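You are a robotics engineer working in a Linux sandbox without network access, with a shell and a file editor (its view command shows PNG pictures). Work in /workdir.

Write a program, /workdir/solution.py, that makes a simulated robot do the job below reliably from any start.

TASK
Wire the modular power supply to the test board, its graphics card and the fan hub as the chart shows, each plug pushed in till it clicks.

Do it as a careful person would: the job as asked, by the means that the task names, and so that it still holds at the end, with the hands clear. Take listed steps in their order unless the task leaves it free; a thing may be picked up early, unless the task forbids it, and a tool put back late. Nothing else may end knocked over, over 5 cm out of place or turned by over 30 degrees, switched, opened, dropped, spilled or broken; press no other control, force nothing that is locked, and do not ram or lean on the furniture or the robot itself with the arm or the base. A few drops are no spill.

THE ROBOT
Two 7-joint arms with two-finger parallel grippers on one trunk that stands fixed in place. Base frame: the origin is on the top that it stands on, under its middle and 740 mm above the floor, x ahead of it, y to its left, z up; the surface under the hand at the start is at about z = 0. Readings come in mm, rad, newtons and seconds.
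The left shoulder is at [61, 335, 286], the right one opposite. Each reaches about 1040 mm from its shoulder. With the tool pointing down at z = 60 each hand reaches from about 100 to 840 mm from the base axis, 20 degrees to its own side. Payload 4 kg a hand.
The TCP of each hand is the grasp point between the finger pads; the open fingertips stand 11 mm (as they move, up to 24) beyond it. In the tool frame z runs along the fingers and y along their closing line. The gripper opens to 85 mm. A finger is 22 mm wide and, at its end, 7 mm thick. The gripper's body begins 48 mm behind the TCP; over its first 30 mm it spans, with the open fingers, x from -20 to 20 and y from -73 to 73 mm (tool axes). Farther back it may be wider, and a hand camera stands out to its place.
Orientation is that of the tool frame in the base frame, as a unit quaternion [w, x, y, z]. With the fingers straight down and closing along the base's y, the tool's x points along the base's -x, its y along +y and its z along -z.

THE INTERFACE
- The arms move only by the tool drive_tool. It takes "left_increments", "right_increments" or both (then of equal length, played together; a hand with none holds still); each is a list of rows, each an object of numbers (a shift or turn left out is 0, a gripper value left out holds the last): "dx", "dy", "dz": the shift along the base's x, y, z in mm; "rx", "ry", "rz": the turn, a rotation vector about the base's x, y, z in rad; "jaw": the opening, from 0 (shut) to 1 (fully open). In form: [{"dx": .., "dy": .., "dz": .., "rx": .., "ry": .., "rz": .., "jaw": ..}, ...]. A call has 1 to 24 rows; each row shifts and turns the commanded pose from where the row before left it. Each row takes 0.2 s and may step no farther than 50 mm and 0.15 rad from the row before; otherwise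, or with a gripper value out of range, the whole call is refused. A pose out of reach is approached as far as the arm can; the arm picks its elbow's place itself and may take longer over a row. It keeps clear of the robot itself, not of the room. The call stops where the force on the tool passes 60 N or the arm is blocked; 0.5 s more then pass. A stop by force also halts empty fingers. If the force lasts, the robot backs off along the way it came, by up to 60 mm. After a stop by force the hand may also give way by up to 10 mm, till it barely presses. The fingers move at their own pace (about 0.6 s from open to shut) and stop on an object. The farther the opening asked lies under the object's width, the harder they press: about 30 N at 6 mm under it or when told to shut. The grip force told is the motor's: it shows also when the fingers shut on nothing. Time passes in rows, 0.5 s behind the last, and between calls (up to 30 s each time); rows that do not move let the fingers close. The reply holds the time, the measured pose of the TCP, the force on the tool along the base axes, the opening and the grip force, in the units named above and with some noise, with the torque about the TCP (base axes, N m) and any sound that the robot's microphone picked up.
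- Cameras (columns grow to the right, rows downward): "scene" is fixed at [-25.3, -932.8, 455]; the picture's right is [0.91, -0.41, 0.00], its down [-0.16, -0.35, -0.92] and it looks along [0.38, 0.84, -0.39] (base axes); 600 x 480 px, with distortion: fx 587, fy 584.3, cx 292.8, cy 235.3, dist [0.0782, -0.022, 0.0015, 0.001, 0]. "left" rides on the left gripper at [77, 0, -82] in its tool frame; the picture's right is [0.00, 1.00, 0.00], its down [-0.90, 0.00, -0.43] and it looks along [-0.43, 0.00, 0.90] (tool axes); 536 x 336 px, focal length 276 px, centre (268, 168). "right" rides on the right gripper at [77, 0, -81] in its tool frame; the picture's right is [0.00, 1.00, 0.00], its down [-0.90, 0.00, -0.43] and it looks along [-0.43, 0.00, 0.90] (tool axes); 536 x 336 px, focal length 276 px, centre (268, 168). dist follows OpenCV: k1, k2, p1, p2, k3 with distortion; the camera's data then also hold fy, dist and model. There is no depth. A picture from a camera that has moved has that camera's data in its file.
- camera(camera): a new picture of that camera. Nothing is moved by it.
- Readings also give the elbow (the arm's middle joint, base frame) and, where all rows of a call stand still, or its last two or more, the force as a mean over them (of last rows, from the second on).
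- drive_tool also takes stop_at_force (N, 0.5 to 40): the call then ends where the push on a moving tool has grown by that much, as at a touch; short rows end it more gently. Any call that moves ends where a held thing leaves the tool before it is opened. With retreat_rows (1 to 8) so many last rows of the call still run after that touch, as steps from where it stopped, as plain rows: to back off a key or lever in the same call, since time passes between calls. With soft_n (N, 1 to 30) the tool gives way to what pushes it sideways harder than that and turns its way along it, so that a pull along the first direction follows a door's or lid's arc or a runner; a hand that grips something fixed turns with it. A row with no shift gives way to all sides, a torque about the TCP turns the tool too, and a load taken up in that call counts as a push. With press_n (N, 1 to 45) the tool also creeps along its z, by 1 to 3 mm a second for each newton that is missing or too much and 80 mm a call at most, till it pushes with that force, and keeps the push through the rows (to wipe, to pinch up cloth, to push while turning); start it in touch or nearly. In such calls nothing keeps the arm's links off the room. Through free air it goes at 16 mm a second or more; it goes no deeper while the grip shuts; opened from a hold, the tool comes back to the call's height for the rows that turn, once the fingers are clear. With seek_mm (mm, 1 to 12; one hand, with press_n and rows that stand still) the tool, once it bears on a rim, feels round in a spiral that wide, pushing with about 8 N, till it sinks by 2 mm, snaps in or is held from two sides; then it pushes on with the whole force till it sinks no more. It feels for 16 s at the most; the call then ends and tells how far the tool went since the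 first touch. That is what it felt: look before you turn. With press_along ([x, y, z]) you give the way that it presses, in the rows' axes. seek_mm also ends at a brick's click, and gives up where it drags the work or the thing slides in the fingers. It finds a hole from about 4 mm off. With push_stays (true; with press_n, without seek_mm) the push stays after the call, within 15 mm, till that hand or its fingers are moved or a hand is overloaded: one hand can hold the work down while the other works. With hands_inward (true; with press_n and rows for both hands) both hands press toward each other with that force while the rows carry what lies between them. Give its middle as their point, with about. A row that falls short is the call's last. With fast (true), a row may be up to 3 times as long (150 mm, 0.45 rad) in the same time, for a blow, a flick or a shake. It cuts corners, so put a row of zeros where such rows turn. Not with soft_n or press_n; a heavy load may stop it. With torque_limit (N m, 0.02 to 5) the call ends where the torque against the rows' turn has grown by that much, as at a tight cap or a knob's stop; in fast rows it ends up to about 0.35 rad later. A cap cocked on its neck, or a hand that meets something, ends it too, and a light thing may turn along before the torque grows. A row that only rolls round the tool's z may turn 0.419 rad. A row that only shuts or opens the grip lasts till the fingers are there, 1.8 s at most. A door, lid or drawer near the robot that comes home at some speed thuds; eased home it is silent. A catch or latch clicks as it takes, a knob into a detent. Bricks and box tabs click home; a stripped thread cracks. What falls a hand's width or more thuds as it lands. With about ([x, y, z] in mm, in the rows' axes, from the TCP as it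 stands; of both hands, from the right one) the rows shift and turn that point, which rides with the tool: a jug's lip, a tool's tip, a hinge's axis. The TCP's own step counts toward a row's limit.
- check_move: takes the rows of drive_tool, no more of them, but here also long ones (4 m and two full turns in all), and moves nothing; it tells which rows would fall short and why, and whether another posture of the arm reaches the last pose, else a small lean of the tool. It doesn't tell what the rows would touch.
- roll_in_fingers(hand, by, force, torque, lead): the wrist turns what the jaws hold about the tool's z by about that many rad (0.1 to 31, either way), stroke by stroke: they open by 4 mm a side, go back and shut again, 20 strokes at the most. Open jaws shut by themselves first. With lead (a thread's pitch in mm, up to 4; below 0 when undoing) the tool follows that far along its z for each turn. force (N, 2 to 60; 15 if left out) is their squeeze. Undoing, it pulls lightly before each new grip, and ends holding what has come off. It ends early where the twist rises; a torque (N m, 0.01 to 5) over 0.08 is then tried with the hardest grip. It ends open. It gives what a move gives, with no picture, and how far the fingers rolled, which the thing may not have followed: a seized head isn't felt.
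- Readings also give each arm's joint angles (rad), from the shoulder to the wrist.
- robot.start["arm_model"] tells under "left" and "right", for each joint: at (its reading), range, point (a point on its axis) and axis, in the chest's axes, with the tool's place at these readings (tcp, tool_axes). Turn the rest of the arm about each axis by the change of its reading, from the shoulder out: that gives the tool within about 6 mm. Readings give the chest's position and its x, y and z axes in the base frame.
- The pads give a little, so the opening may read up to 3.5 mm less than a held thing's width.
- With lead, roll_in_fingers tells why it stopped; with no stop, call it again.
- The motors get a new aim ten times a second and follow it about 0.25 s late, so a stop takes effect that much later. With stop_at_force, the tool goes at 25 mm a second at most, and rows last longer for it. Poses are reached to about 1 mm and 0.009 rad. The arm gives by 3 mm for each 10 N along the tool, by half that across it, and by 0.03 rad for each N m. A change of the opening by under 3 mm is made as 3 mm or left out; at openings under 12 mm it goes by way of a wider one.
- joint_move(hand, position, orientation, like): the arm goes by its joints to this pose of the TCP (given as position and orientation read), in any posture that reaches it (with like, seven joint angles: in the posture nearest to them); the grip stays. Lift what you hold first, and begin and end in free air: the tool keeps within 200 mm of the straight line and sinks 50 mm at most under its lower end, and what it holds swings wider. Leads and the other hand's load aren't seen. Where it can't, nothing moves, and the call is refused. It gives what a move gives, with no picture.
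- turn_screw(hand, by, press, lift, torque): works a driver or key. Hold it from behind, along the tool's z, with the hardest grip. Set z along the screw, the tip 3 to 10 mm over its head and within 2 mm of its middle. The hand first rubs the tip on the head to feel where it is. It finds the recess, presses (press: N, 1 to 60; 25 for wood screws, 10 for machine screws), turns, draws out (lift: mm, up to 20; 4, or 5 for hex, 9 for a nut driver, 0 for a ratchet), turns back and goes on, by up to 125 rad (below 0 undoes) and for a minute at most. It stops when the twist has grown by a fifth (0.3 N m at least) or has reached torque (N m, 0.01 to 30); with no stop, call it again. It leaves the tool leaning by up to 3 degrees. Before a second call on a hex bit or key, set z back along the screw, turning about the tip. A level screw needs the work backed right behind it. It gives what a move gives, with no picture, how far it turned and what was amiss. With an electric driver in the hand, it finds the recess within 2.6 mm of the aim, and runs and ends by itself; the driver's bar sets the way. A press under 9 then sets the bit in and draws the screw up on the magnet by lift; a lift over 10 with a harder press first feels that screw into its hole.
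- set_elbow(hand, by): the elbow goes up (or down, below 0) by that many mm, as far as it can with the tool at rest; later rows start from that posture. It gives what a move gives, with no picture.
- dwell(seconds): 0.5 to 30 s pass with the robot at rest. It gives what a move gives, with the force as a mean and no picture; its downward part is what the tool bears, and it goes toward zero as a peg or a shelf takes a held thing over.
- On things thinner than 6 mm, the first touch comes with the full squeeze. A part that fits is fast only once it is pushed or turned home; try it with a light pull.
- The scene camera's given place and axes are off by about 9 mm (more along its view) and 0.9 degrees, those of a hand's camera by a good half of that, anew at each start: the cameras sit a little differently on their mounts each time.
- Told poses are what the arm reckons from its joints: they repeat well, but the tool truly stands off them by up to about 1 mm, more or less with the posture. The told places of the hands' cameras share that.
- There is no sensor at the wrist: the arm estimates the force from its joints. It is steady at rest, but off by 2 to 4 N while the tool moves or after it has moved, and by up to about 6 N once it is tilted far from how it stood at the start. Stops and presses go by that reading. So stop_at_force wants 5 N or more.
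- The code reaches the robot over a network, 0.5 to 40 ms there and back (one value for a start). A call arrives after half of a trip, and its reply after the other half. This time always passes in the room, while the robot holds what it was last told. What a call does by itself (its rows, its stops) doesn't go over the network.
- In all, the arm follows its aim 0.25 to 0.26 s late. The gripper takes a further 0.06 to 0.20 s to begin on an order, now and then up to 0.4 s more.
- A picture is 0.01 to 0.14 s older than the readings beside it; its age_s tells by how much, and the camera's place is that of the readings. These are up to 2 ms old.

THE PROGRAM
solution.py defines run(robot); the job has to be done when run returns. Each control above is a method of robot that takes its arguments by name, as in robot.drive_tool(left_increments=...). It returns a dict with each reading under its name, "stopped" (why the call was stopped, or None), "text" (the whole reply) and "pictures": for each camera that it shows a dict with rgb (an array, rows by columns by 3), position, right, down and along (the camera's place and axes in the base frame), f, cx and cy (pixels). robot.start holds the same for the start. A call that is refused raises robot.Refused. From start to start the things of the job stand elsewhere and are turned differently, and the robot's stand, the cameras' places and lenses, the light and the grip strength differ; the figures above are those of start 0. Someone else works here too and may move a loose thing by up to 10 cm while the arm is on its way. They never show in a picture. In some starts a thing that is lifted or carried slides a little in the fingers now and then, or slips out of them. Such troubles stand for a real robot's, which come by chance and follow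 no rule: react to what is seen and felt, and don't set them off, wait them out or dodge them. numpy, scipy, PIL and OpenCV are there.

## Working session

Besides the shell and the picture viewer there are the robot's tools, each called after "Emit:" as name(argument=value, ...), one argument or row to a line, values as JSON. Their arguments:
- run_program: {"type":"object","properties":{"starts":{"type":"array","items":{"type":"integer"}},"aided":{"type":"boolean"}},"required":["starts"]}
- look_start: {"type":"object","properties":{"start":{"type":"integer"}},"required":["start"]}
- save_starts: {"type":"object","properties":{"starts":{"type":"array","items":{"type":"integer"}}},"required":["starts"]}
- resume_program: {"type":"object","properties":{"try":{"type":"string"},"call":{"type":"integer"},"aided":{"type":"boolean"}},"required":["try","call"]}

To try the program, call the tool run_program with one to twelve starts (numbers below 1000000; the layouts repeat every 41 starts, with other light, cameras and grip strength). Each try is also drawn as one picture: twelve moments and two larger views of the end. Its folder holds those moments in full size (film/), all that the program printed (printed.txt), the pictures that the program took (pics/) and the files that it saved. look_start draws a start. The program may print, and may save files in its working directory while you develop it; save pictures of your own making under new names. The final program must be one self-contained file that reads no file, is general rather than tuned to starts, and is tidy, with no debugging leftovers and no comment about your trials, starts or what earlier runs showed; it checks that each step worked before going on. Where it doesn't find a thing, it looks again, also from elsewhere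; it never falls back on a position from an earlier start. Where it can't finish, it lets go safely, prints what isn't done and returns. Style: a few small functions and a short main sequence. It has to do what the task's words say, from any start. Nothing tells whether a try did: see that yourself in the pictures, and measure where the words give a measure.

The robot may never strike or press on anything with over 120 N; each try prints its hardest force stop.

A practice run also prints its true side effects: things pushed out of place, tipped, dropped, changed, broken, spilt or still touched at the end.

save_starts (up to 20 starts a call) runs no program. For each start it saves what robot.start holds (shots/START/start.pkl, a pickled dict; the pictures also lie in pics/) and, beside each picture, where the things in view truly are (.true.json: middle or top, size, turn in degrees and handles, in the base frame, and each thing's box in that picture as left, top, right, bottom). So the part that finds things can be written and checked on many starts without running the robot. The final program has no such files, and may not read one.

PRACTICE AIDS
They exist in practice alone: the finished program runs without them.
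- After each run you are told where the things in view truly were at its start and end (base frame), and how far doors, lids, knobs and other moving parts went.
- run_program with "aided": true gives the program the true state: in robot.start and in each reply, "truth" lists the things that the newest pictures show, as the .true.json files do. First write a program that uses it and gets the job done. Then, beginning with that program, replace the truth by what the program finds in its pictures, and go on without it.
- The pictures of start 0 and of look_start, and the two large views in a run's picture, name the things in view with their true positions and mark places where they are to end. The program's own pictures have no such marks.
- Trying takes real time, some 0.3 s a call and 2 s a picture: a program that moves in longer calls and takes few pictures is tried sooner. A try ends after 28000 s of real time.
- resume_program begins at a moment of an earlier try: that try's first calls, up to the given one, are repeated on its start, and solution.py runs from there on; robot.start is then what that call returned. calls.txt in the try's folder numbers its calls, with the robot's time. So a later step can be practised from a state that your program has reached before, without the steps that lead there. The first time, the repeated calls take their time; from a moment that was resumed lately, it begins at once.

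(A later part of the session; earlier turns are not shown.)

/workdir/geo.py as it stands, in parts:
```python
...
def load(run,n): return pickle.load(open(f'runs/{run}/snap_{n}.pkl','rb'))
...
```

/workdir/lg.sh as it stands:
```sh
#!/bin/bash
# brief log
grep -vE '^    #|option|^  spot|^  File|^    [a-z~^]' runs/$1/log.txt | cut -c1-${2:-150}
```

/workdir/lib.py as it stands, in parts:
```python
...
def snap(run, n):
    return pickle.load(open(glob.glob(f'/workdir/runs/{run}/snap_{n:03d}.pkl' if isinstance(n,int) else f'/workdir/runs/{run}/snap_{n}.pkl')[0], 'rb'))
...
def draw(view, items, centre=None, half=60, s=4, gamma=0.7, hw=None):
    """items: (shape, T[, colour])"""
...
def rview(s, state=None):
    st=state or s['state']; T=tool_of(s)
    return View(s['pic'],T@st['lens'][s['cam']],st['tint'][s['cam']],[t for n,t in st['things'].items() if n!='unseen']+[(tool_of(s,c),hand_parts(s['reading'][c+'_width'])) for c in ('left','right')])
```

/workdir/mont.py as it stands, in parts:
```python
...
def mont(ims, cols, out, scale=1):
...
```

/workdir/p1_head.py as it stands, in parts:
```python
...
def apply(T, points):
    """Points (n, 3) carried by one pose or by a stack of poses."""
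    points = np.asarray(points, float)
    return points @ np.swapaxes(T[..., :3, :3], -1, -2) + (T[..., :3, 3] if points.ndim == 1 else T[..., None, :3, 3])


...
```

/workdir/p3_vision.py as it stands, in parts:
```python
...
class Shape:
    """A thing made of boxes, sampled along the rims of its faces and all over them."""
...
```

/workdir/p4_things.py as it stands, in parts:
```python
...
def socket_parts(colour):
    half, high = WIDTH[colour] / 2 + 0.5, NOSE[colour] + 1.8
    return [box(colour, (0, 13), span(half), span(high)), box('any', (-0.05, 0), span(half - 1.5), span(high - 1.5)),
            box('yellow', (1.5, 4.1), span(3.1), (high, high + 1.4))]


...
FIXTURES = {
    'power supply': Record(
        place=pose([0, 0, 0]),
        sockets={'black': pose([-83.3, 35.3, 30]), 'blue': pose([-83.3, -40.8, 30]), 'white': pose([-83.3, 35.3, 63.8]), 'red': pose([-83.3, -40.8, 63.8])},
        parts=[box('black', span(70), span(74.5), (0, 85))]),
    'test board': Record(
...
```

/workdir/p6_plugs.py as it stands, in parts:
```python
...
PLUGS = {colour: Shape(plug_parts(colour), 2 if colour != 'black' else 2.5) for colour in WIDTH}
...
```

```bash
cd /workdir; ./lg.sh 017_start17 140 | grep -v '^  plug' | grep -v fixture
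```

```text
bench [ 513.7 -143.4    0.     0.     0.     0.2] [0.37 0.5 ]
 JOB black power supply 0
 pick 0 right body (52.4, 1.0, 0) [ 381.7 -220.9    4.2   -1.3    0.8   24.4] 26
  refit black [ 382.  -221.     4.3] [24 -1  0] [ 0.2 -0.2  0.1  1.1 -2.   0.1] 0.29 0.8 | truth-est [1.  1.5 0.8] yaw 25.0 tilt 90 z [0.0, 
  refit black [ 380.3 -222.4   29.6] [25 12  0] [-1.1  0.  -0.2 -0.  11.5  0.5] 0.28 0.63 | truth-est [ 2.3  1.2 -1. ] yaw 25.0 tilt 90 z [2
  refit black [ 384.2 -108.    28.7] [-1 -7  1] [ 0.8  0.1 -1.4  0.5 -7.4 -0.4] 0.27 0.65 | truth-est [1.2 1.  1.3] yaw 0.0 tilt 102 z [20.0
  ready black [ 415.  -109.3   30.4] [0 0 0]  | truth-est [1.  1.2 1.6] yaw 0.0 tilt 95 z [25.0, 42.0]
 depth -1.0 -0.9 seek 3.4 4.0 [ 0.4 -4.4] False
ok bla-p
 JOB black test board 0
 pick 0 left body (52.4, 1.0, 70) [ 383.3 -236.5    4.3    0.3    1.6  -19. ] 47
  refit black [ 386.7 -237.2    4.8] [-18   4   0] [3.4 0.5 0.6 0.2 2.  0.6] 0.34 0.52 | truth-est [-0.4  0.3 -0.4] yaw -19.0 tilt 86 z [-1.
bla-t: the jaws missed the plug
    REFUSED joint_move it found no way there; nothing moved
 JOB black test board 1
 pick 0 left body (52.4, 1.0, 60) [ 388.8 -249.9    4.3    0.9    4.3  -28. ] 48
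  refit black [ 389.7 -248.2    4.4] [-29   3  -1] [-0.1  2.   0.1 -0.9 -0.9 -0.7] 0.34 0.7 | truth-est [-0.8 -0.6  1. ] yaw -28.0 tilt 84 z
  refit black [ 389.9 -248.2   29.8] [-28   3   0] [ 0.4 -0.   0.   0.2 -1.   0.6] 0.34 0.73 | truth-est [-1.  -0.4  0.6] yaw -28.0 tilt 84 
    REFUSED joint_move it found no way there; nothing moved
    REFUSED joint_move it found no way there; nothing moved
  refit black [397.5  -4.9  75.8] [-93  80  -2] [  1.6   0.3  -1.    0.7 -10.4  -0.7] 0.16 -0.12 | truth-est [-0.1 -0.6  4.9] yaw -90.0 tilt
  ready black [397.6  -5.1  45.8] [-92  90  -2]  | truth-est [-0.2 -0.6  5. ] yaw -89.0 tilt 12 z [35.0, 75.0]
 depth 0.4 0.6 seek 3.9 5.2 [ 0.7 -2.7] False
bla-t: the plug did not click
 JOB black test board 2
bla-t: the left arm did not get there: stopped (left hand): the arm was blocked (hand on something outside); the commanded pose is now the m
 JOB black test board 3
bla-t: the left arm did not get there: stopped (left hand): the force on the tool passed its limit at 67 N (the readings are from after the 
 JOB blue power supply 0
blu-p: the left arm did not get there: stopped (left hand): the force on the tool passed its limit at 77 N (the readings are from after the 
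 JOB blue power supply 1
 pick 0 right body (22.6, 1.0, 0) [ 426.5 -473.3    4.9   -0.    -1.5  -22.5] 45
  refit blue [ 427.1 -473.7    5.2] [-22  -3   0] [ 0.7 -0.1  0.2 -0.4 -1.7  0.7] 0.35 0.67 | truth-est [-0.1  1.3  0.3] yaw -22.0 tilt 90 z
  refit blue [ 428.6 -474.3   28.8] [-22  -2   0] [ 1.3 -0.3 -1.7  0.2 -0.4  0.3] 0.27 -0.0 | truth-est [-1.8  1.3  1.6] yaw -22.0 tilt 90 z
  refit blue [ 380.8 -185.6   31.7] [0 3 0] [-2.4  0.2  2.  -0.4  2.6  0. ] 0.21 0.01 | truth-est [ 0.1  1.6 -1.1] yaw 0.0 tilt 88 z [26.0, 
  ready blue [ 413.1 -185.6   30.3] [0 0 0]  | truth-est [ 0.9  1.6 -1.3] yaw 0.0 tilt 91 z [24.0, 38.0]
 depth 0.6 2.3 5.4 [ 1.1 -0.1] False
ok blu-p
 JOB blue fan hub 0
 pick 0 left body (22.6, 1.0, 70) [ 368.3 -408.9    5.     0.6   -0.7  -61.9] 51
  refit blue [ 369.6 -408.     5.1] [-61  -3   0] [-0.2  1.6  0.  -0.4 -2.7  0.6] 0.35 0.6 | truth-est [-0.1 -0.2  0.4] yaw -62.0 tilt 90 z 
  refit blue [ 368.8 -408.1   28.1] [-61  -4   0] [ 0.3 -0.3 -0.3  0.  -3.   0.5] 0.34 0.55 | truth-est [-0.3 -0.4  0.6] yaw -62.0 tilt 91 z
  refit blue [ 277.3 -144.4   71. ] [-167   88 -166] [ 0.1 -0.   0.3  0.3  1.8 -0.4] 0.22 0.02 | truth-est [-1.  -0.6  0.4] yaw -1.0 tilt 3 
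  ready blue [ 276.8 -144.6   39.7] [-39  90 -39]  | truth-est [-0.3 -0.4  0.2] yaw 0.0 tilt 1 z [31.0, 68.0]
 depth 0.2 0.7 seek 6.3 9.1 [1.9 2.9] False
blu-f: the plug did not click
 JOB blue fan hub 1
blu-f: no loose blue plug was found
 JOB blue fan hub 2
blu-f: no loose blue plug was found
 JOB blue fan hub 3
blu-f: no loose blue plug was found
 JOB white test board 0
 pick 1 left nose (16.0, 1.0, 0) [340.4 230.4   5.2   1.9   2.8 -20. ] 51
  refit white [340.4 230.    5.6] [-18  -1   1] [ 0.1 -0.4  0.3 -0.5 -4.   2. ] 0.36 0.76 | truth-est [ 1.3 -0.4 -0.4] yaw -19.0 tilt 90 z [
  refit white [339.3 230.3  32.1] [-19  -2   0] [-0.3 -0.4  0.7 -0.  -5.2  0.9] 0.33 0.59 | truth-est [ 1.6 -0.7 -1.8] yaw -20.0 tilt 90 z [
 handover 22 [412.9  76.6 152.8 -30.3  36.   43.3] (18.8, 1.0, 80) [0.2 0.  1. ]
  refit white [413.   76.1 151.1] [ 42  38 -16] [ 0.7  0.  -1.4 -0.1 -5.2  0.7] 0.16 0.3 | truth-est [ 0.2 -0.4  1. ] yaw 50.0 tilt 45 z [13
  refit white [412.2  76.6 152.3] [ 38  45 -17] [ 0.4  0.1 -0.7  0.8  2.2 -0.3] 0.17 0.3 | truth-est [-0.1 -1.   1. ] yaw 49.0 tilt 41 z [14
  refit white [462.8 116.1  77.2] [-147   85 -147] [ 0.1 -2.1  0.4  0.6  3.8 -2.2] 0.24 -0.04 | truth-est [-1.   1.5 -1.5] yaw 1.0 tilt 5 z 
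  ready white [460.9 117.7  46.2] [59 90 59]  | truth-est [-0.8  1.3 -0.9] yaw 1.0 tilt 1 z [37.0, 75.0]
 depth 1.1 1.1 seek 10.2 10.2 [-2.8  0.8] True
ok whi-t
 JOB white power supply 0
 pick 0 left body (18.8, 1.0, -20) [363.7 274.7   8.5 -29.2  -3.7  50.3] 77
  refit white [363.6 274.3   8.7] [ 49   8 -26] [-0.4 -0.2 -0.   0.9 -0.8 -0.3] 0.34 0.85 | truth-est [ 0.2 -0.8  0. ] yaw 56.0 tilt 78 z [-
  refit white [362.6 273.3  29.7] [49 15 -2] [ 1.1 -1.8 -1.7 -2.1  6.1 -0.2] 0.27 0.14 | truth-est [-0.4 -1.3 -0. ] yaw 52.0 tilt 73 z [21.0
  refit white [ 382.9 -109.2   63.8] [ 0  2 -1] [-0.1 -0.4 -0.3 -1.   1.5 -0.2] 0.2 -0.63 | truth-est [-0.9 -0.9 -0.1] yaw 0.0 tilt 88 z [58
  ready white [ 414.5 -109.1   63.9] [0 0 0]  | truth-est [-0.5 -0.9  0.2] yaw 1.0 tilt 90 z [58.0, 74.0]
 depth 0.1 0.2 seek 2.4 2.9 [-1.7  0. ] False
ok whi-p
 JOB red test board 0
 pick 1 left nose (11.8, 1.0, 0) [446.3 242.5   5.4  -1.3   0.9 -11.9] 66
  refit red [446.5 242.8   5.3] [-12   1   0] [ 0.1  0.3 -0.1  0.9 -0.1 -0.1] 0.28 0.75 | truth-est [ 0.4 -0.7 -0.5] yaw -12.0 tilt 90 z [0.
  refit red [445.9 242.9  29.8] [-11   4  -1] [-0.6 -0.7 -0.8 -0.6  3.2  1.2] 0.23 0.33 | truth-est [ 1.8 -0.2 -0.2] yaw -13.0 tilt 90 z [25
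 handover 20 [426.5  -5.8 170.9 -37.3  54.   59.9] (14.6, 1.0, 90) [0. 0. 1.]
  refit red [427.4  -7.  170.2] [69 57 -1] [ 0.1 -1.5 -1.3 -1.  -5.1  1.2] 0.12 0.25 | truth-est [1.4 1.2 2.4] yaw 66.0 tilt 32 z [159.0, 19
  refit red [427.3  -5.9 170.1] [65 62 -3] [ 0.6 -0.2  0.5 -0.5 -0.5 -0.2] 0.13 0.19 | truth-est [0.7 1.9 1.4] yaw 65.0 tilt 27 z [159.0, 19
  refit red [300.3  14.1 162.5] [  28   89 -153] [-1.  -0.5  1.5 -1.3  1.3 -0.6] 0.28 -0.02 | truth-est [ 0.5 -0.  -0.9] yaw 179.0 tilt 2 z 
  ready red [300.7  13.2 130.3] [  30   90 -150]  | truth-est [ 0.3 -0.8 -0.4] yaw 178.0 tilt 1 z [120.0, 157.0]
 depth -0.8 -0.8 seek 5.9 8.4 [2.2 0.1] True
ok red-t
 JOB red power supply 0
 pick 1 left nose (12.9, 0.0, -10) [363.5 178.8  16.4 -94.5 -58.3  70.6] 85
  refit red [363.6 178.7  16.2] [  78   18 -102] [-0.1  0.3 -0.  -0.6  0.2  0.5] 0.38 0.6 | truth-est [-1.3 -1.9 -0.7] yaw 189.0 tilt 71 z [
  refit red [363.1 179.1  41.8] [ 80  14 -92] [ 0.2 -0.2  0.8 -2.3 -1.4 -3.9] 0.29 0.38 | truth-est [-1.2 -1.8 -0.7] yaw 185.0 tilt 72 z [33
 handover 27 [ 392.  -114.2  147.6   49.4  -15.   149.3] (14.6, 1.0, 0) [1. 0. 0.]
  refit red [ 392.2 -115.7  147.5] [138 -37   6] [ -1.1   1.5  -0.1  -2.    0.3 -15.9] 0.28 0.32 | truth-est [ 0.9 -6.1  0.4] yaw 157.0 tilt
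  refit red [ 391.7 -112.3  147.6] [179 -35 -18] [ 1.1 -2.3 -0.2 -0.8 -0.5 17.2] 0.26 0.17 | truth-est [-0.6 -1.1  0.1] yaw 171.0 tilt 123 z
  refit red [ 381.  -184.9   61.8] [0 6 0] [-2.2  0.3 -2.2  0.3  6.8 -0.4] 0.14 -0.34 | truth-est [0.6 0.8 1.3] yaw 1.0 tilt 87 z [58.0, 74.
  ready red [ 413.7 -184.8   63. ] [0 0 0]  | truth-est [0.3 0.8 0.9] yaw 1.0 tilt 93 z [58.0, 74.0]
 depth 1.0 3.3 8.6 [ 0.7 -1.9] True
ok red-p
```

View /workdir/runs/017_start17/film.png

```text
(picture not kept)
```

```bash
cd /workdir && cat > seg.sh <<'E'
#!/bin/bash
# seg.sh run "pattern" occurrence before after
n=$(grep -n -- "$2" runs/$1/log.txt | sed -n "${3}p" | cut -d: -f1)
sed -n "$((n-$4)),$((n+$5))p" runs/$1/log.txt | sed -E "s/, 'press_along': \[[^]]*\]//; s/stopped in row ([0-9]+) \((left|right) hand\): /STOP\1 /; s/the force on the tool changed by as much as was asked.*/touch/; s/^ +//; s/, /,/g; s/ T \[[^]]*\]//; s/'//g" | cut -c1-${6:-150}
E
chmod +x seg.sh; ./seg.sh 017_start17 "ready black" 1 0 16; echo; ./seg.sh 017_start17 "ready black" 2 0 20;echo;  ./seg.sh 017_start17 "JOB black test board 2" 1 3 12 200; echo; ./seg.sh 017_start17 "ready blue" 2 0 20
```

```text
ready black [ 415.  -109.3   30.4] [0 0 0]  | truth-est [1.  1.2 1.6] yaw 0.0 tilt 95 z [25.0,42.0]
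#79 dr r 125.2 [403.7,-109.4,49.7] F [-1.9,-0.6,1.0] w 52.3 32.5 {stop_at_force: 6} STOP8 touch
#80 dr r 126.7 [404.0,-109.2,49.6] F [-12.8,-0.6,2.6] w 52.3 32.8 {press_n: 12}  
#81 dr r 138.6 [408.2,-109.3,46.2] F [-0.8,-1.6,0.9] w 52.3 32.7 {press_n: 14,seek_mm: 4} STOP5 it sank and bears again,or is held from two sides; the
#82 dr r 140.1 [408.8,-109.3,46.0] F [-17.4,-2.4,5.2] w 52.3 32.6 {press_n: 18}  
#83 dr r 141.6 [409.3,-109.3,45.8] F [-22.1,0.0,8.1] w 52.3 32.8 {press_n: 23}  
depth -1.0 -0.9 seek 3.4 4.0 [ 0.4 -4.4] False
#84 dr r 142.3 [409.3,-109.3,45.8] F [-8.9,-1.5,-1.6] w 52.3 33.0   
#85 dr r 143.0 [409.2,-109.3,45.8] F [-4.0,-1.6,-5.4] w 52.3 33.2   
#86 dr r 143.7 [409.1,-109.4,45.7] F [-3.8,-0.5,0.0] w 52.3 32.7   
#87 dr r 145.3 [409.2,-109.3,45.8] F [-0.4,-1.6,0.3] w 66.3 0.0   
#88 dr r 146.2 [386.4,-109.3,46.3] F [1.3,-1.5,-0.9] w 66.3 0.1   
#89 dr r 147.3 [386.5,-109.3,46.4] F [1.2,-1.3,-0.9] w 36.3 0.1   
#90 dr r 149.3 [393.6,-110.5,45.7] F [0.0,-0.6,0.5] w 36.3 0.0 {stop_at_force: 6} STOP7 touch
#91 dr r 150.8 [395.1,-110.5,44.8] F [-19.3,-1.2,4.8] w 37.4 2.0 {press_n: 20}  
#92 dr r 152.3 [395.6,-110.6,44.3] F [-29.7,-0.4,6.2] w 37.8 18.8 {press_n: 30}  
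#93 dr r 153.8 [395.8,-110.7,44.3] F [-35.1,2.5,7.9] w 37.8 18.1 {press_n: 38}  

ready black [397.6  -5.1  45.8] [-92  90  -2]  | truth-est [-0.2 -0.6  5. ] yaw -89.0 tilt 12 z [35.0,75.0]
#219 dr l 382.9 [397.3,-27.2,60.2] F [-1.2,-0.2,2.1] w 52.3 32.9 {stop_at_force: 6} STOP9 touch
#220 dr l 384.4 [397.7,-27.3,60.0] F [-2.1,-0.9,10.9] w 52.3 32.5 {press_n: 12}  {stops so far: 1}
#221 dr l 394.7 [396.9,-23.8,56.7] F [1.0,0.2,-0.5] w 52.3 32.7 {press_n: 14,seek_mm: 4} STOP5 it sank and bears again,or is held from two sides; the 
#222 dr l 396.2 [396.9,-23.9,56.6] F [-3.6,4.5,16.5] w 52.3 32.7 {press_n: 18}  {stops so far: 1}
#223 dr l 397.7 [397.3,-24.1,55.5] F [-3.1,3.9,21.8] w 52.3 32.6 {press_n: 23}  {stops so far: 1}
depth 0.4 0.6 seek 3.9 5.2 [ 0.7 -2.7] False
#224 dr l 398.4 [397.2,-24.1,55.7] F [2.6,-2.6,5.4] w 52.3 32.4   {stops so far: 1}
#225 dr l 399.1 [397.1,-24.1,55.8] F [1.6,-3.4,4.3] w 52.3 33.1   {stops so far: 1}
#226 dr l 399.8 [397.2,-24.2,56.2] F [-0.7,-1.4,2.5] w 52.3 32.9   {stops so far: 1}
#227 dr l 400.7 [397.9,-23.0,55.9] F [-0.7,-0.5,-1.1] w 66.3 0.0   {stops so far: 1}
#228 dr l 401.6 [397.0,-24.4,82.2] F [1.3,-0.4,-0.7] w 66.3 0.4   {stops so far: 1}
#229 dr l 402.8 [397.0,-24.9,80.8] F [0.9,1.3,0.2] w 36.3 0.1   {stops so far: 1}
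#230 dr l 405.9 [397.0,-23.4,56.6] F [-1.1,-0.2,1.9] w 36.3 0.1 {stop_at_force: 6}  {stops so far: 1}
#231 dr l 407.4 [398.7,-23.6,52.1] F [-5.1,6.5,17.3] w 36.7 1.1 {press_n: 20}  {stops so far: 1}
#232 dr l 408.9 [398.7,-24.0,51.6] F [-8.4,8.3,29.6] w 36.7 0.7 {press_n: 30}  {stops so far: 1}
#233 dr l 410.4 [398.7,-24.3,50.9] F [-10.7,11.0,36.8] w 36.7 1.8 {press_n: 38}  {stops so far: 1}
#234 dr l 411.9 [398.7,-24.5,50.6] F [-12.3,11.3,45.0] w 37.1 2.2 {press_n: 45}  {stops so far: 1}
#235 dr l 412.6 [394.7,-22.5,51.1] F [2.9,-3.8,8.5] w 37.4 1.9   {stops so far: 1}
#236 dr l 413.8 [393.8,-21.8,52.5] F [1.1,1.9,5.6] w 36.3 0.6   {stops so far: 1}
#237 dr l 414.5 [393.7,-21.6,52.8] F [2.3,0.5,1.6] w 36.3 0.1   {stops so far: 1}

#239 dr l 416.7 [391.4,-67.9,103.0] F [-0.8,1.1,-1.4] w 66.3 0.2   {stops so far: 1}
#240 jm l 418.5 [464.5,31.6,199.8] e 6.2 q [1.0,1.0,0.4,0.9,0.2,1.8,0.9] dq 0.03 F [-2.5,-9.6,-13.5] w 66.3  {stops so far: 1}
#241 jm l 419.9 [441.8,34.9,201.5] e 166.3 q [1.0,0.9,0.4,1.1,0.0,1.7,1.0] dq 0.3 F [-0.5,-10.1,-13.6] w 65.9 stopped (left hand): the arm was blocked (hand on something outside); the commanded pose i
JOB black test board 2
#242 jm l 421.6 [425.4,10.7,221.3] e 145.7 q [1.0,0.6,0.4,1.3,-0.1,1.4,1.3] dq 0.32 F [2.3,-11.8,-17.3] w 65.5 stopped (left hand): the arm was blocked (hand on something outside); the commanded pose 
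bla-t: the left arm did not get there: stopped (left hand): the arm was blocked (hand on something outside); the commanded pose is now the measured one
#243 jm l 423.2 [409.0,10.9,226.1] e 130.3 q [1.0,0.5,0.4,1.5,-0.2,1.2,1.4] dq 0.31 F [1.3,-11.6,-20.2] w 64.7 stopped (left hand): the force on the tool passed its limit at 63 N (the readings are fro
JOB black test board 3
#244 jm l 424.6 [395.1,16.5,223.3] e 179.1 q [1.0,0.4,0.3,1.6,-0.2,1.1,1.5] dq 0.56 F [1.8,-14.4,-22.3] w 60.5 stopped (left hand): the force on the tool passed its limit at 67 N (the readings are fro
bla-t: the left arm did not get there: stopped (left hand): the force on the tool passed its limit at 67 N (the readings are from after the stop); the commanded pose is now the measured one
#245 jm l 425.9 [385.5,23.4,221.3] e 171.9 q [0.9,0.3,0.3,1.7,-0.2,1.0,1.6] dq 0.51 F [4.0,-15.2,-22.9] w 55.8 stopped (left hand): the force on the tool passed its limit at 70 N (the readings are fro
JOB blue power supply 0
#246 jm l 427.2 [379.6,35.7,229.7] e 155.4 q [0.9,0.3,0.3,1.8,-0.2,1.0,1.7] dq 0.47 F [0.1,1.5,0.0] w 51.5 stopped (left hand): the force on the tool passed its limit at 77 N (the readings are from af
blu-p: the left arm did not get there: stopped (left hand): the force on the tool passed its limit at 77 N (the readings are from after the stop); the commanded pose is now the measured one
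#247 jm l 429.4 [335.2,172.1,304.5] e 0.6 q [0.8,-0.0,0.3,1.9,-0.0,1.2,2.2] dq 0.1 F [1.5,-0.1,0.7] w 48.8  {stops so far: 7,the hardest at 77 N}
#248 jm l 431.6 [259.5,300.5,339.9] e 0.7 q [0.8,-0.3,0.5,2.0,0.1,1.4,2.7] dq 0.02 F [1.4,1.4,-0.4] w 48.8  {stops so far: 7,the hardest at 77 N}

ready blue [ 276.8 -144.6   39.7] [-39  90 -39]  | truth-est [-0.3 -0.4  0.2] yaw 0.0 tilt 1 z [31.0,68.0]
#383 dr l 634.1 [299.1,-144.5,66.5] F [2.5,3.4,-1.4] w 22.6 32.2 {stop_at_force: 6} STOP9 touch
#384 dr l 635.6 [301.1,-144.6,65.9] F [1.6,7.5,12.5] w 22.6 32.5 {press_n: 12}  {stops so far: 7,the hardest at 77 N}
#385 dr l 652.3 [300.1,-140.5,60.5] F [0.5,4.0,9.0] w 22.6 32.4 {press_n: 14,seek_mm: 4}  {the left tool went since the first touch: [-0.9,4.2,-5.6],s
#386 dr l 653.8 [301.2,-140.5,59.5] F [0.5,6.5,18.9] w 22.6 33.1 {press_n: 18}  {stops so far: 7,the hardest at 77 N}
#387 dr l 655.3 [301.8,-140.4,57.7] F [2.3,7.2,22.7] w 22.6 32.5 {press_n: 23}  {stops so far: 7,the hardest at 77 N}
depth 0.2 0.7 seek 6.3 9.1 [1.9 2.9] False
#388 dr l 656.1 [300.7,-140.2,58.3] F [3.2,-0.5,4.4] w 22.6 33.0   {stops so far: 7,the hardest at 77 N}
#389 dr l 656.9 [300.8,-140.4,58.4] F [1.7,0.9,2.1] w 22.6 32.6   {stops so far: 7,the hardest at 77 N}
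#390 dr l 658.4 [300.8,-140.3,58.2] F [2.2,1.2,-2.2] w 36.7 0.0   {stops so far: 7,the hardest at 77 N}
#391 dr l 659.3 [300.8,-138.7,81.6] F [0.8,2.2,-3.0] w 36.7 0.0   {stops so far: 7,the hardest at 77 N}
#392 dr l 660.4 [300.8,-138.7,81.7] F [0.8,2.2,-3.1] w 7.4 0.1   {stops so far: 7,the hardest at 77 N}
#393 dr l 662.9 [301.0,-139.9,65.3] F [1.1,1.2,-0.5] w 7.4 0.0 {stop_at_force: 6} STOP10 touch
#394 dr l 664.5 [303.2,-140.0,63.0] F [2.3,7.3,20.0] w 8.2 1.1 {press_n: 20}  {stops so far: 7,the hardest at 77 N}
#395 dr l 666.0 [301.3,-140.9,45.4] F [-1.4,8.7,27.4] w 8.6 2.2 {press_n: 30}  {stops so far: 7,the hardest at 77 N}
#396 dr l 667.5 [301.4,-141.2,45.2] F [-2.6,11.9,38.6] w 9.0 4.3 {press_n: 38}  {stops so far: 7,the hardest at 77 N}
#397 dr l 669.0 [301.5,-141.4,45.1] F [-3.6,13.7,45.6] w 9.4 5.0 {press_n: 45}  {stops so far: 7,the hardest at 77 N}
#398 dr l 669.7 [300.9,-139.2,45.8] F [3.5,-3.4,6.1] w 8.2 1.7   {stops so far: 7,the hardest at 77 N}
#399 dr l 670.4 [300.9,-139.5,45.8] F [3.5,-0.8,1.7] w 7.4 0.6   {stops so far: 7,the hardest at 77 N}
#400 dr l 671.1 [300.9,-139.5,45.9] F [2.3,-0.7,-1.3] w 8.2 0.6   {stops so far: 7,the hardest at 77 N}
#401 dr l 672.0 [300.8,-138.3,45.8] F [1.3,2.8,-2.1] w 36.7 0.0   {stops so far: 7,the hardest at 77 N}
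```

```bash
cd /workdir && cat > t10.py <<'E'
from lib import *
run=sys.argv[1]; which=eval(sys.argv[2])
N=pickle.load(open(f'runs/{run}/notes.pkl','rb'))
ev=[(N[i-1],N[i]) for i in range(len(N)) if N[i][1]=='ready']
ims=[]
for k in which:
    (n,_,c,P),(m,_,_,R)=ev[k]
    for j,T in ((n-1,P),(n,P),(m,R)):
        s=snap(run,j); v=rview(s)
        socks=[(Shape(socket_parts(c),2),s['state']['things'][f][0]@FIXTURES[f].sockets[c],(255,255,0)) for f in FIXTURES if c in FIXTURES[f].sockets]
        d=norm(v.camera[:3,3]-T[:3,3]); h=276*(38 if c!='black' else 45)/d
        im=draw(v,[(PLUGS[c],T)]+socks,apply(T,[[10,0,0]]),h,170/h,0.6,h*1.3); im=cv2.resize(im,(442,340)); cv2.putText(im,f'{j}',(3,14),0,.5,(255,255,0),1); ims.append(im)
mont(ims,3,'v/a.png')
E
python t10.py 017_start17 "[0,1,3,4]"
```

```text
(no output)
```

View /workdir/v/a.png

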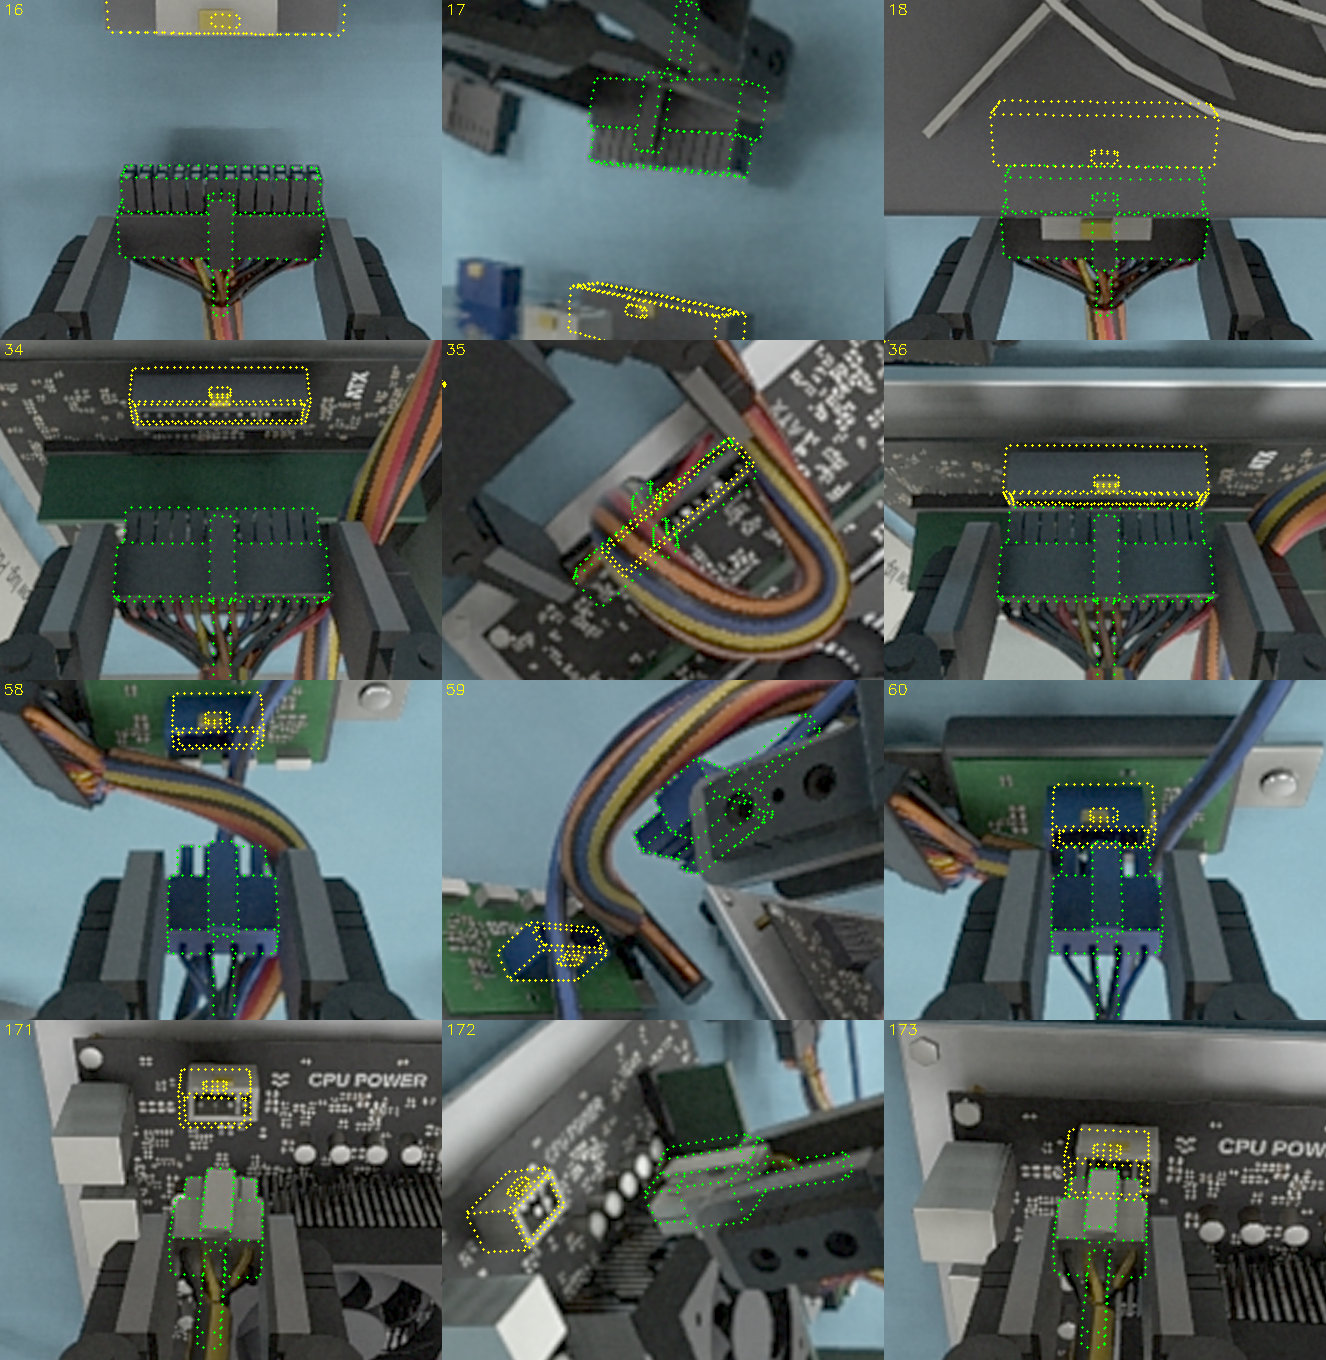

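```bash
cd /workdir && cat > lg2.sh <<'E'
#!/bin/bash
grep -E '^ (pick|depth|laid|JOB|handover)|^  ready|^[a-zA-Z]' runs/$1/log.txt | sed -E 's/^  ready [a-z]+ \[[^]]*\] \[[^]]*\] +\| truth-est/  rdy/; s/ z \[.*//; s/ +/ /g; s/\.[0-9]( |\])/\1/g;' | awk '/^ JOB/{printf "\n"; next} {printf "%s |", substr($0,1,75)}'; echo
E
sed -i 's/ s\/\\.\[0-9\]( |\\\])\/\\1\/g;//' lg2.sh; chmod +x lg2.sh; for s in 10 3 9; do echo == $s; ./lg2.sh 017_start$s; done
```

```text
== 10
bench [ 511.6 -144.3 0. 0. 0. 0.2] [0.38 0.49] |
 pick 0 right body (52.4, 1.0, 0) [ 386.3 -251.5 5.7 -0.6 -0.8 23.9] 29 | rdy [ 0.2 -0.6 1.4] yaw 0.0 tilt 89 | depth -1.5 2.0 4.6 [ 0.3 -0.8] False |ok bla-p |
 pick 0 left body (52.4, 1.0, 60) [ 356.4 -241.6 5.7 0.9 -0.5 -22.6] 49 |bla-t: the left arm did not get there: None | laid [ 351.4 -357. 13. 12.2 9.2 -93.8] |
 pick 0 left body (52.4, 1.0, 70) [ 354.5 -331.4 6.5 9.2 16.2 -54.2] 53 | rdy [0.5 0.4 0.1] yaw 270.0 tilt 5 | depth 0.9 2.8 8.5 [0.7 0.6] True |ok bla-t |
 pick 0 right body (22.6, 1.0, 0) [ 372.1 -448.2 5.2 1.1 -1.7 -12.7] 44 | rdy [ 0.6 -0.7 2.9] yaw 0.0 tilt 86 | depth 2.4 2.7 9.5 [-0.3 -1.8] True |ok blu-p |
 pick 0 left body (22.6, 1.0, 70) [ 341.4 -423.5 5.1 1.7 1. -69. ] 51 | rdy [ 0. -0.2 0.3] yaw 0.0 tilt 3 | depth 2.8 3.1 5.2 [-0.5 0.9] False |blu-f: the plug did not click |
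blu-f: no loose blue plug was found |
blu-f: no loose blue plug was found |
blu-f: no loose blue plug was found |
 pick 1 left nose (16.0, 1.0, 0) [368.7 217.5 5.1 -0.7 -1.5 11.4] 45 | handover 20 [460.8 260.5 161. -20.2 39. 47.4] (18.8, 1.0, 80) [0.2 0. 1. ] | rdy [ 3.1 -2.6 -1.9] yaw 1.0 tilt 10 | depth -3.6 -3.2 seek -0.8 -0.8 [-1.1 -1.6] False |whi-t: the plug did not click | laid [286.4 268.6 16.2 24.9 120.9 -15.7] |
 pick 1 left nose (16.0, 1.0, -10) [360.2 295.9 4.5 -0.8 -2.2 -0.2] 56 | handover 23 [415.6 250.6 185.4 -17.3 15.1 82.5] (18.8, 1.0, 80) [0.2 0. 1. |whi-t: the left arm did not get there: stopped (left hand): the held thing  |
 pick 1 left nose (16.0, 1.0, 10) [379.1 278.7 5.5 0.5 -2.1 -12.3] 57 | handover 23 [339.7 252.3 166.8 -26.3 58.4 49.1] (18.8, 1.0, 100) [-0.2 0.  | rdy [ 1.2 -1.3 0.3] yaw -1.0 tilt 7 | depth -0.5 -0.3 seek 4.0 4.5 [3.2 1.2] False |whi-t: the plug did not click |
 pick 1 left nose (16.0, 1.0, -180) [354.3 244.1 8.5 135.5 103.2 9.5] 53 | handover 21 [447.2 102.1 181.2 80.6 145.4 -11.4] (18.8, 1.0, 100) [ 0.2 -0 | rdy [-7.9 -1.5 0. ] yaw 0.0 tilt 17 | depth -33.8 -100 seek -100 -100 [5.8 8.2] False |whi-t: the plug did not click | laid [405.1 255.3 22.6 21.5 127.9 18.7] |
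 pick 1 left nose (16.0, 1.0, 150) [417.9 255.2 9.6 65.6 154.4 16.1] 85 | handover 28 [473.1 82.5 156.3 84.6 68.1 -74.6] (18.8, 1.0, 20) [-0.9 -0. - | rdy [ 0.8 -0.1 -0.1] yaw -1.0 tilt 88 | depth 4.5 7.2 9.7 [-0.2 -0.3] True |ok whi-p |
 pick 1 right nose (11.8, 1.0, -10) [320.4 324.2 5.4 -0. -0.1 -17.3] 73 | handover 21 [405.1 116. 161.4 32. 44.1 -84.2] (14.6, 1.0, 90) [0. 0. 1.] | rdy [ 0.2 -0.1 -1.1] yaw 181.0 tilt 3 | depth 2.0 3.3 4.9 [-0.3 -0.6] False |ok red-t |
 pick 1 left nose (12.9, 0.0, 20) [396.2 203.4 9.8 -99.6 -46.2 83.1] 161 |red-p: the plug must be taken anew | laid [400.2 315.5 14.3 -75.5 -40.1 51.8] |
 pick 1 right nose (12.9, 0.0, 20) [392.9 260.6 8.2 -90.2 -49.1 74. ] 108 | handover 27 [385.8 -51.6 141.5 -36.5 52.9 48.7] (14.6, 1.0, 30) [-0.9 -0.  |red-p: the right arm did not get there: stopped (right hand): the held thin |
 pick 1 right nose (12.9, 0.0, 20) [395.8 252. 8.4 -92. -44.6 75.7] 119 | handover 27 [392. 8.3 153.9 -28.9 51.6 42.3] (14.6, 1.0, 30) [-0.9 -0. -0. | rdy [ 0.7 0.2 -1. ] yaw -3.0 tilt 94 | depth 3.4 4.5 5.2 [-0.6 -1. ] False |red-p: the plug did not click |
 pick 0 right body (14.6, 1.0, 0) [ 427.7 -181.5 61.7 0.3 -0.6 2.3] 7 | rdy [-2.1 -0.9 2.9] yaw 0.0 tilt 87 | depth 2.3 2.3 4.8 [-0.2 -4.8] False |red-p: the plug did not click |
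== 3
bench [460.9 -93.1 0. 0. 0. 0.6] [0.34 0.45] |
 pick 1 right nose (49.6, 1.0, -10) [ 434.7 -249.9 5. -0.2 -1.1 20. ] 51 | handover 16 [373.5 0.2 189.4 8.6 33.4 -14.5] (52.4, 1.0, 30) [-0.9 -0. -0. |bla-p: the jaws missed the plug | laid [ 309.1 -217. 16.5 -6.8 -2. -31.5] |
 pick 0 left body (52.4, 1.0, 40) [ 316.9 -182.4 6.5 -1.2 0.4 19.3] 32 |bla-p: the left arm did not get there: None |
 pick 0 left body (52.4, 1.0, 30) [ 316.6 -181.9 6.3 0.9 3. 20.7] 41 |bla-p: the plug is no longer there |
 pick 0 left body (52.4, 1.0, 50) [ 316.9 -182. 6.3 1. 2. 20.6] 43 |bla-p: the left arm did not get there: None |
 pick 0 left body (52.4, 1.0, 70) [ 316.8 -182.1 6.4 -1.9 -0.1 19.7] 50 |bla-t: the left arm did not get there: None |
 pick 1 right nose (49.6, 1.0, 0) [ 317.1 -181.9 5.4 1.4 1.5 20.5] 55 | handover 19 [ 304.2 -226.9 132.2 36.7 36.1 -82.9] (52.4, 1.0, 90) [0. 0. 1 | rdy [ 0.9 -0.6 -1. ] yaw 270.0 tilt 1 | depth 2.7 4.5 8.1 [ 0.6 -0. ] True |ok bla-t |
 pick 0 right body (22.6, 1.0, -10) [ 293.6 -399.8 5.3 -0.2 -1.2 21.4] 53 | rdy [-0. -0.2 -1. ] yaw 0.0 tilt 95 | depth 2.4 5.1 8.6 [ 0. -0.4] True |ok blu-p |
 pick 0 left body (22.6, 1.0, 120) [ 299.8 -332.8 11.4 -140.2 80.2 -21.8] 5 | rdy [-0.4 -0. -0.9] yaw 1.0 tilt 1 | depth 1.9 4.1 9.4 [-0.6 0.1] True |ok blu-f |
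 pick 1 left nose (16.0, 1.0, 0) [373.9 277. 5. -0.1 -0.8 1.8] 43 | handover 20 [421.4 91.9 152.7 -24.3 27.6 82.3] (18.8, 1.0, 80) [0.2 0. 1.  | rdy [-0. 0.1 -0. ] yaw -1.0 tilt 2 | depth 2.0 3.8 9.3 [ 0.7 -0. ] True |ok whi-t |
 pick 1 left nose (12.9, 0.0, 10) [317.1 263.4 10.3 -55.6 -31.7 79. ] 91 | handover 25 [404.8 55.1 145.6 -39.3 1.5 127.7] (18.8, 1.0, 30) [0.9 0. 0.5 |whi-p: the left arm did not get there: stopped (left hand): the held thing  |
 pick 1 right nose (12.9, 0.0, 10) [322.6 295.1 10.5 -58.4 -40.2 74.4] 93 |whi-p: the plug slipped out of the fingers |
 pick 1 left nose (12.9, 0.0, -20) [316.6 295.8 10.7 -57.1 -42.4 79.2] 93 | handover 27 [249.6 190. 177.2 43.3 -27.9 124.8] (18.8, 1.0, 0) [1. 0. 0.] | rdy [-0.2 -0.1 -1.5] yaw 1.0 tilt 91 | depth 2.6 4.4 9.6 [0.6 0.7] True |ok whi-p |
 pick 1 left nose (11.8, 1.0, 0) [327.6 400.8 4.8 0.9 -0.2 7.5] 76 | handover 23 [369. 84.3 129.8 -48. 53.1 80.3] (14.6, 1.0, 100) [-0.2 0. 1.  | rdy [ 0.9 -0.1 -0.8] yaw 180.0 tilt 4 | depth 2.2 3.5 8.4 [-1.4 1. ] True |ok red-t |
red-p: no hand can get at the red plug |
red-p: no hand can get at the red plug |
red-p: no hand can get at the red plug |
red-p: no hand can get at the red plug |
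== 9
bench [ 416.2 -194.1 0. 0. 0. 0.7] [0.32 0.45] |
 pick 0 right body (52.4, 1.0, -10) [ 306.1 -407.1 4.7 0.1 -0.9 27. ] 53 |bla-p: the plug must be taken anew | laid [ 419. -356. 12.8 3.1 5.5 19.5] |
 pick 1 right nose (49.6, 1.0, 10) [ 414.4 -353.9 5.9 0.3 -2.3 29.8] 55 | handover 21 [ 229.8 -190.6 178.9 -5.3 57.7 4.6] (52.4, 1.0, 50) [-0.6 -0.  |bla-p: the jaws missed the plug | laid [ 393.7 -430.6 11.8 2.5 15. -16.3] |
 pick 0 left body (52.4, 1.0, 70) [ 395.7 -425.6 5. 0.1 -0.5 -10.9] 58 |bla-p: the left arm did not get there: None |
 pick 0 left body (52.4, 1.0, 60) [ 396.1 -425.6 5.1 0.9 -2.2 -10.5] 57 |bla-p: the left arm did not get there: None |
 pick 1 right nose (49.6, 1.0, 0) [ 395.4 -426.4 4.7 -0.5 -0.7 -10.8] 75 | handover 17 [ 275.8 -273.1 183.4 31.1 43. -67.2] (52.4, 1.0, 90) [0. 0. 1. |bla-t: the jaws missed the plug | laid [ 511.5 -371.9 16.4 23.6 24.7 -66.8] |
 pick 1 right nose (49.6, 1.0, 10) [ 509.2 -364.3 12.9 -17.9 8.1 -64.9] 79 | handover 18 [ 364.5 -286.3 189.1 61.7 57.9 -78.2] (52.4, 1.0, 110) [-0.3 0 |bla-t: the plug slipped out of the fingers |
bla-t: no hand can get at the black plug |
 pick 2 right wire (12, 0.0, -10) [ 294. -152.4 26.9 -44.2 -43.1 65.5] 104 |bla-t: the plug must be taken anew | laid [ 368.7 -380.2 34.8 -69.9 -62.6 52.2] |
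 pick 0 right body (22.6, 1.0, -10) [ 435.8 -489.8 5.2 -0.6 5.7 6.1] 64 |blu-p: the plug slipped out of the fingers |
 pick 1 right nose (19.8, 1.0, 0) [ 479.8 -492.5 13.5 1. 2.1 -4.1] 68 |blu-p: the jaws missed the plug |
 pick 0 right body (22.6, 1.0, -10) [ 478.9 -491.2 5.6 0.4 -2.8 -3.8] 67 |blu-p: the plug must be taken anew | laid [ 550.4 -546.1 12.6 1. -3.9 -17.9] |
 pick 2 right wire (6, 1.0, 0) [ 551.2 -546.9 5. 1. 0.8 -16. ] 124 |blu-p: the plug must be taken anew | laid [ 482. -645.2 18.7 6. -6.6 -33.9] |
 pick 0 right body (22.6, 1.0, 50) [ 474.8 -647. 8.9 23.5 14. -48. ] 80 | rdy [ 1.6 0.5 -0.6] yaw 0.0 tilt 1 | depth 0.7 2.0 6.8 [ 0.2 -0.7] True |ok blu-f |
 pick 1 right nose (16.0, 1.0, 20) [245.6 173. 5.3 -0.7 2.8 11.7] 60 | handover 16 [200.9 154.6 170.2 -1.7 70.5 1.1] (18.8, 1.0, 70) [-0.3 -0. -0 | rdy [ 0.1 0.1 -0.3] yaw 0.0 tilt 4 | depth 0.8 4.0 9.4 [-0.1 -0.6] True |ok whi-t |
 pick 0 left body (18.8, 1.0, -30) [243.8 220.6 6.3 -8.6 12.2 59.1] 63 | rdy [ 8.7 -0.4 -0.6] yaw -1.0 tilt 84 | depth -8.1 -8.0 seek -5.1 -3.1 [1.8 2.5] False |whi-p: the plug did not click | laid [ 257.6 -152.6 24.4 -12.7 -28.5 4.4] |
 pick 0 right body (18.8, 1.0, 0) [ 281.1 -128.1 8.8 19.2 10.9 22.2] 22 | rdy [-0.2 0.7 0.2] yaw -1.0 tilt 88 | depth 1.7 2.5 4.8 [-1.1 0. ] False |ok whi-p |
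 pick 1 left nose (11.8, 1.0, 10) [367.9 242.8 5.5 -1.5 1.3 26.4] 73 | handover 20 [351.6 128.9 181.9 -38.2 41.1 102.5] (14.6, 1.0, 100) [-0.2 0. | rdy [-0.3 -0.2 0.4] yaw 181.0 tilt 2 | depth 4.4 9.2 9.2 [-1.4 0.6] True |ok red-t |
red-p: no hand can get at the red plug |
red-p: no hand can get at the red plug |
red-p: no hand can get at the red plug |
red-p: no hand can get at the red plug |
```

```bash
cd /workdir && ./seg.sh 017_start3 "did not get there: None" 1 4 2 170; echo; ./seg.sh 017_start10 "did not get there: None" 1 5 1 170; echo; ./seg.sh 017_start3 " handover" 1 6 16 170; echo;  ./seg.sh 017_start10 "held thing" 1 8 1 220
```

```text
REFUSED joint_move it found no way there; nothing moved
#126 dr l 210.2 [282.7,-148.4,132.9] F [0.9,0.5,-1.8] w 67.3 0.0 {stop_at_force: 18}  
#127 dr l 212.3 [276.6,-175.5,104.1] F [2.1,-0.2,-3.3] w 67.3 0.1 {stop_at_force: 18}  
#128 dr l 213.2 [274.5,-181.3,95.9] F [2.6,0.1,-4.1] w 67.3 0.1 {stop_at_force: 18}  
bla-p: the left arm did not get there: None
#129 jm l 215.5 [340.7,-33.8,281.7] e 0.4 q [1.4,0.4,0.1,1.6,0.5,1.3,1.6] dq 0.05 F [2.4,-0.3,-1.5] w 67.3  
#130 jm l 217.9 [372.0,169.9,333.8] e 0.3 q [1.0,0.1,0.3,1.8,0.3,1.3,2.1] dq 0.02 F [1.7,2.0,-3.1] w 67.3  

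#150 dr l 252.3 [382.0,-74.2,125.5] F [0.5,-1.1,-0.8] w 52.4 41.3 {stop_at_force: 18}  
REFUSED joint_move it found no way there; nothing moved
#152 dr l 265.2 [540.8,-331.6,167.9] F [-4.9,4.4,-2.7] w 52.4 40.8 {stop_at_force: 18}  
#153 dr l 271.0 [422.3,-354.5,122.9] F [-0.4,-2.7,1.4] w 52.4 40.9 {stop_at_force: 18}  
#154 dr l 272.2 [422.9,-342.0,123.5] F [-0.8,-2.0,3.1] w 52.4 40.7 {stop_at_force: 18}  
bla-t: the left arm did not get there: None
#155 jm l 274.7 [353.3,-340.6,78.0] e 1.0 q [0.4,1.3,-1.2,1.5,-1.6,-0.4,2.8] dq 0.04 F [2.4,-1.7,2.2] w 52.4  

#59 dr r 100.2 [452.3,-243.4,38.3] F [0.8,-0.9,0.0] w 63.8 0.0   
#60 dr r 101.7 [450.0,-243.5,23.6] F [0.3,-0.3,0.1] w 63.8 0.0 {stop_at_force: 8}  
#61 dr r 103.2 [450.2,-243.5,23.7] F [0.3,-0.5,0.3] w 49.8 36.4   
#62 dr r 104.2 [450.6,-243.4,49.3] F [0.7,-0.5,-1.0] w 49.8 36.5   
#63 snap 15 right
refit black [ 433.7 -249.5   29.8] [20  3  0] [-1.2  0.2 -0.8 -0.2  4.1  0. ] 0.32 0.48 | truth-est [ 1.7 -0.1  0.9] yaw 20.0 tilt 90 z [26.0,40.0]
handover 16 [373.5   0.2 189.4   8.6  33.4 -14.5] (52.4,1.0,30) [-0.9 -0.  -0.5]
#64 jm r 106.5 [450.5,-243.8,124.6] e 0.4 q [0.1,0.6,-0.3,1.8,0.2,1.0,-0.1] dq 0.01 F [1.3,-0.4,-2.4] w 49.8  
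#65 jm r 108.3 [424.1,-125.4,161.0] e 0.4 q [0.2,0.7,-0.2,1.5,-0.1,1.4,-0.3] dq 0.01 F [2.2,0.0,-2.1] w 49.8  
#66 jm r 110.0 [398.1,-7.0,196.2] e 0.9 q [0.4,0.8,-0.2,1.2,-0.4,1.6,-0.7] dq 0.01 F [1.3,-0.3,-1.4] w 49.8  
#67 dr l 111.0 [260.5,300.2,339.9] F [1.9,0.2,-3.1] w 73.3 0.1   
#68 jm l 112.8 [327.0,166.1,334.7] e 0.2 q [0.9,0.0,0.4,1.7,0.0,1.4,2.7] dq 0.02 F [1.5,-1.3,-1.9] w 73.3  
#69 jm l 114.6 [342.4,3.0,270.9] e 0.6 q [1.0,0.4,0.2,1.5,-0.1,1.4,2.6] dq 0.09 F [3.1,0.7,-1.7] w 73.3  
#70 snap 16 right
#71 snap 17 left
refit black [374.5  -0.2 189.4] [-13  34   4] [ 0.4 -0.4  0.3 -0.3 -0.3  0.3] 0.28 0.04 | truth-est [0.7 0.1 0.4] yaw -16.0 tilt 59 z [178.0,213.0]
#72 dr r 115.8 [396.9,-7.5,196.4] F [2.6,0.3,-3.1] w 49.8 36.8   
#73 dr l 116.9 [361.3,0.9,232.3] F [2.7,-2.2,-2.1] w 73.3 0.1   
#74 snap 18 right
#75 snap 19 left
refit black [373.   -0.3 189.4] [-13  34   5] [ 0.1 -0.2  0.   0.   0.4 -0. ] 0.27 -0.15 | truth-est [1.1 0.3 0.5] yaw -16.0 tilt 59 z [178.0,213.0]
#76 dr l 119.3 [360.5,0.0,220.1] F [2.4,-0.1,-1.5] w 73.3 0.1 {stop_at_force: 8} STOP7 touch
#77 dr l 121.0 [360.5,1.1,220.6] F [2.0,1.6,-0.3] w 8.4 36.4   

#361 dr l 596.1 [296.5,-142.3,53.5] F [1.9,0.0,1.6] w 36.5 0.0   
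#362 dr l 597.0 [296.9,-143.1,80.5] F [1.5,0.0,0.5] w 36.5 0.0   
#363 dr l 598.0 [296.9,-143.0,80.2] F [1.6,0.2,1.0] w 7.3 0.1   
#364 dr l 599.7 [297.1,-143.4,72.7] F [3.2,-1.7,3.6] w 7.6 0.8 {stop_at_force: 6} STOP6 touch
#365 dr l 601.2 [298.9,-143.4,70.0] F [4.9,1.0,18.6] w 9.7 6.5 {press_n: 20}  
#366 dr l 602.7 [300.2,-143.5,67.9] F [3.9,5.7,30.3] w 10.8 20.0 {press_n: 30}  
#367 dr l 604.2 [301.2,-143.6,67.6] F [4.3,7.7,37.6] w 10.8 19.5 {press_n: 38}  
#368 dr l 605.7 [302.4,-143.6,66.5] F [4.9,7.6,44.4] w 11.6 22.7 {press_n: 45}  
#369 dr l 606.7 [300.2,-141.9,63.4] F [1.5,-2.4,2.1] w 7.3 0.0  STOP1 the held thing left the tool; the commanded pose is now the measured one 
#370 dr l 607.8 [299.7,-140.8,63.5] F [1.8,-0.2,1.8] w 36.5 0.1   
```

View /workdir/runs/017_start3/film.png

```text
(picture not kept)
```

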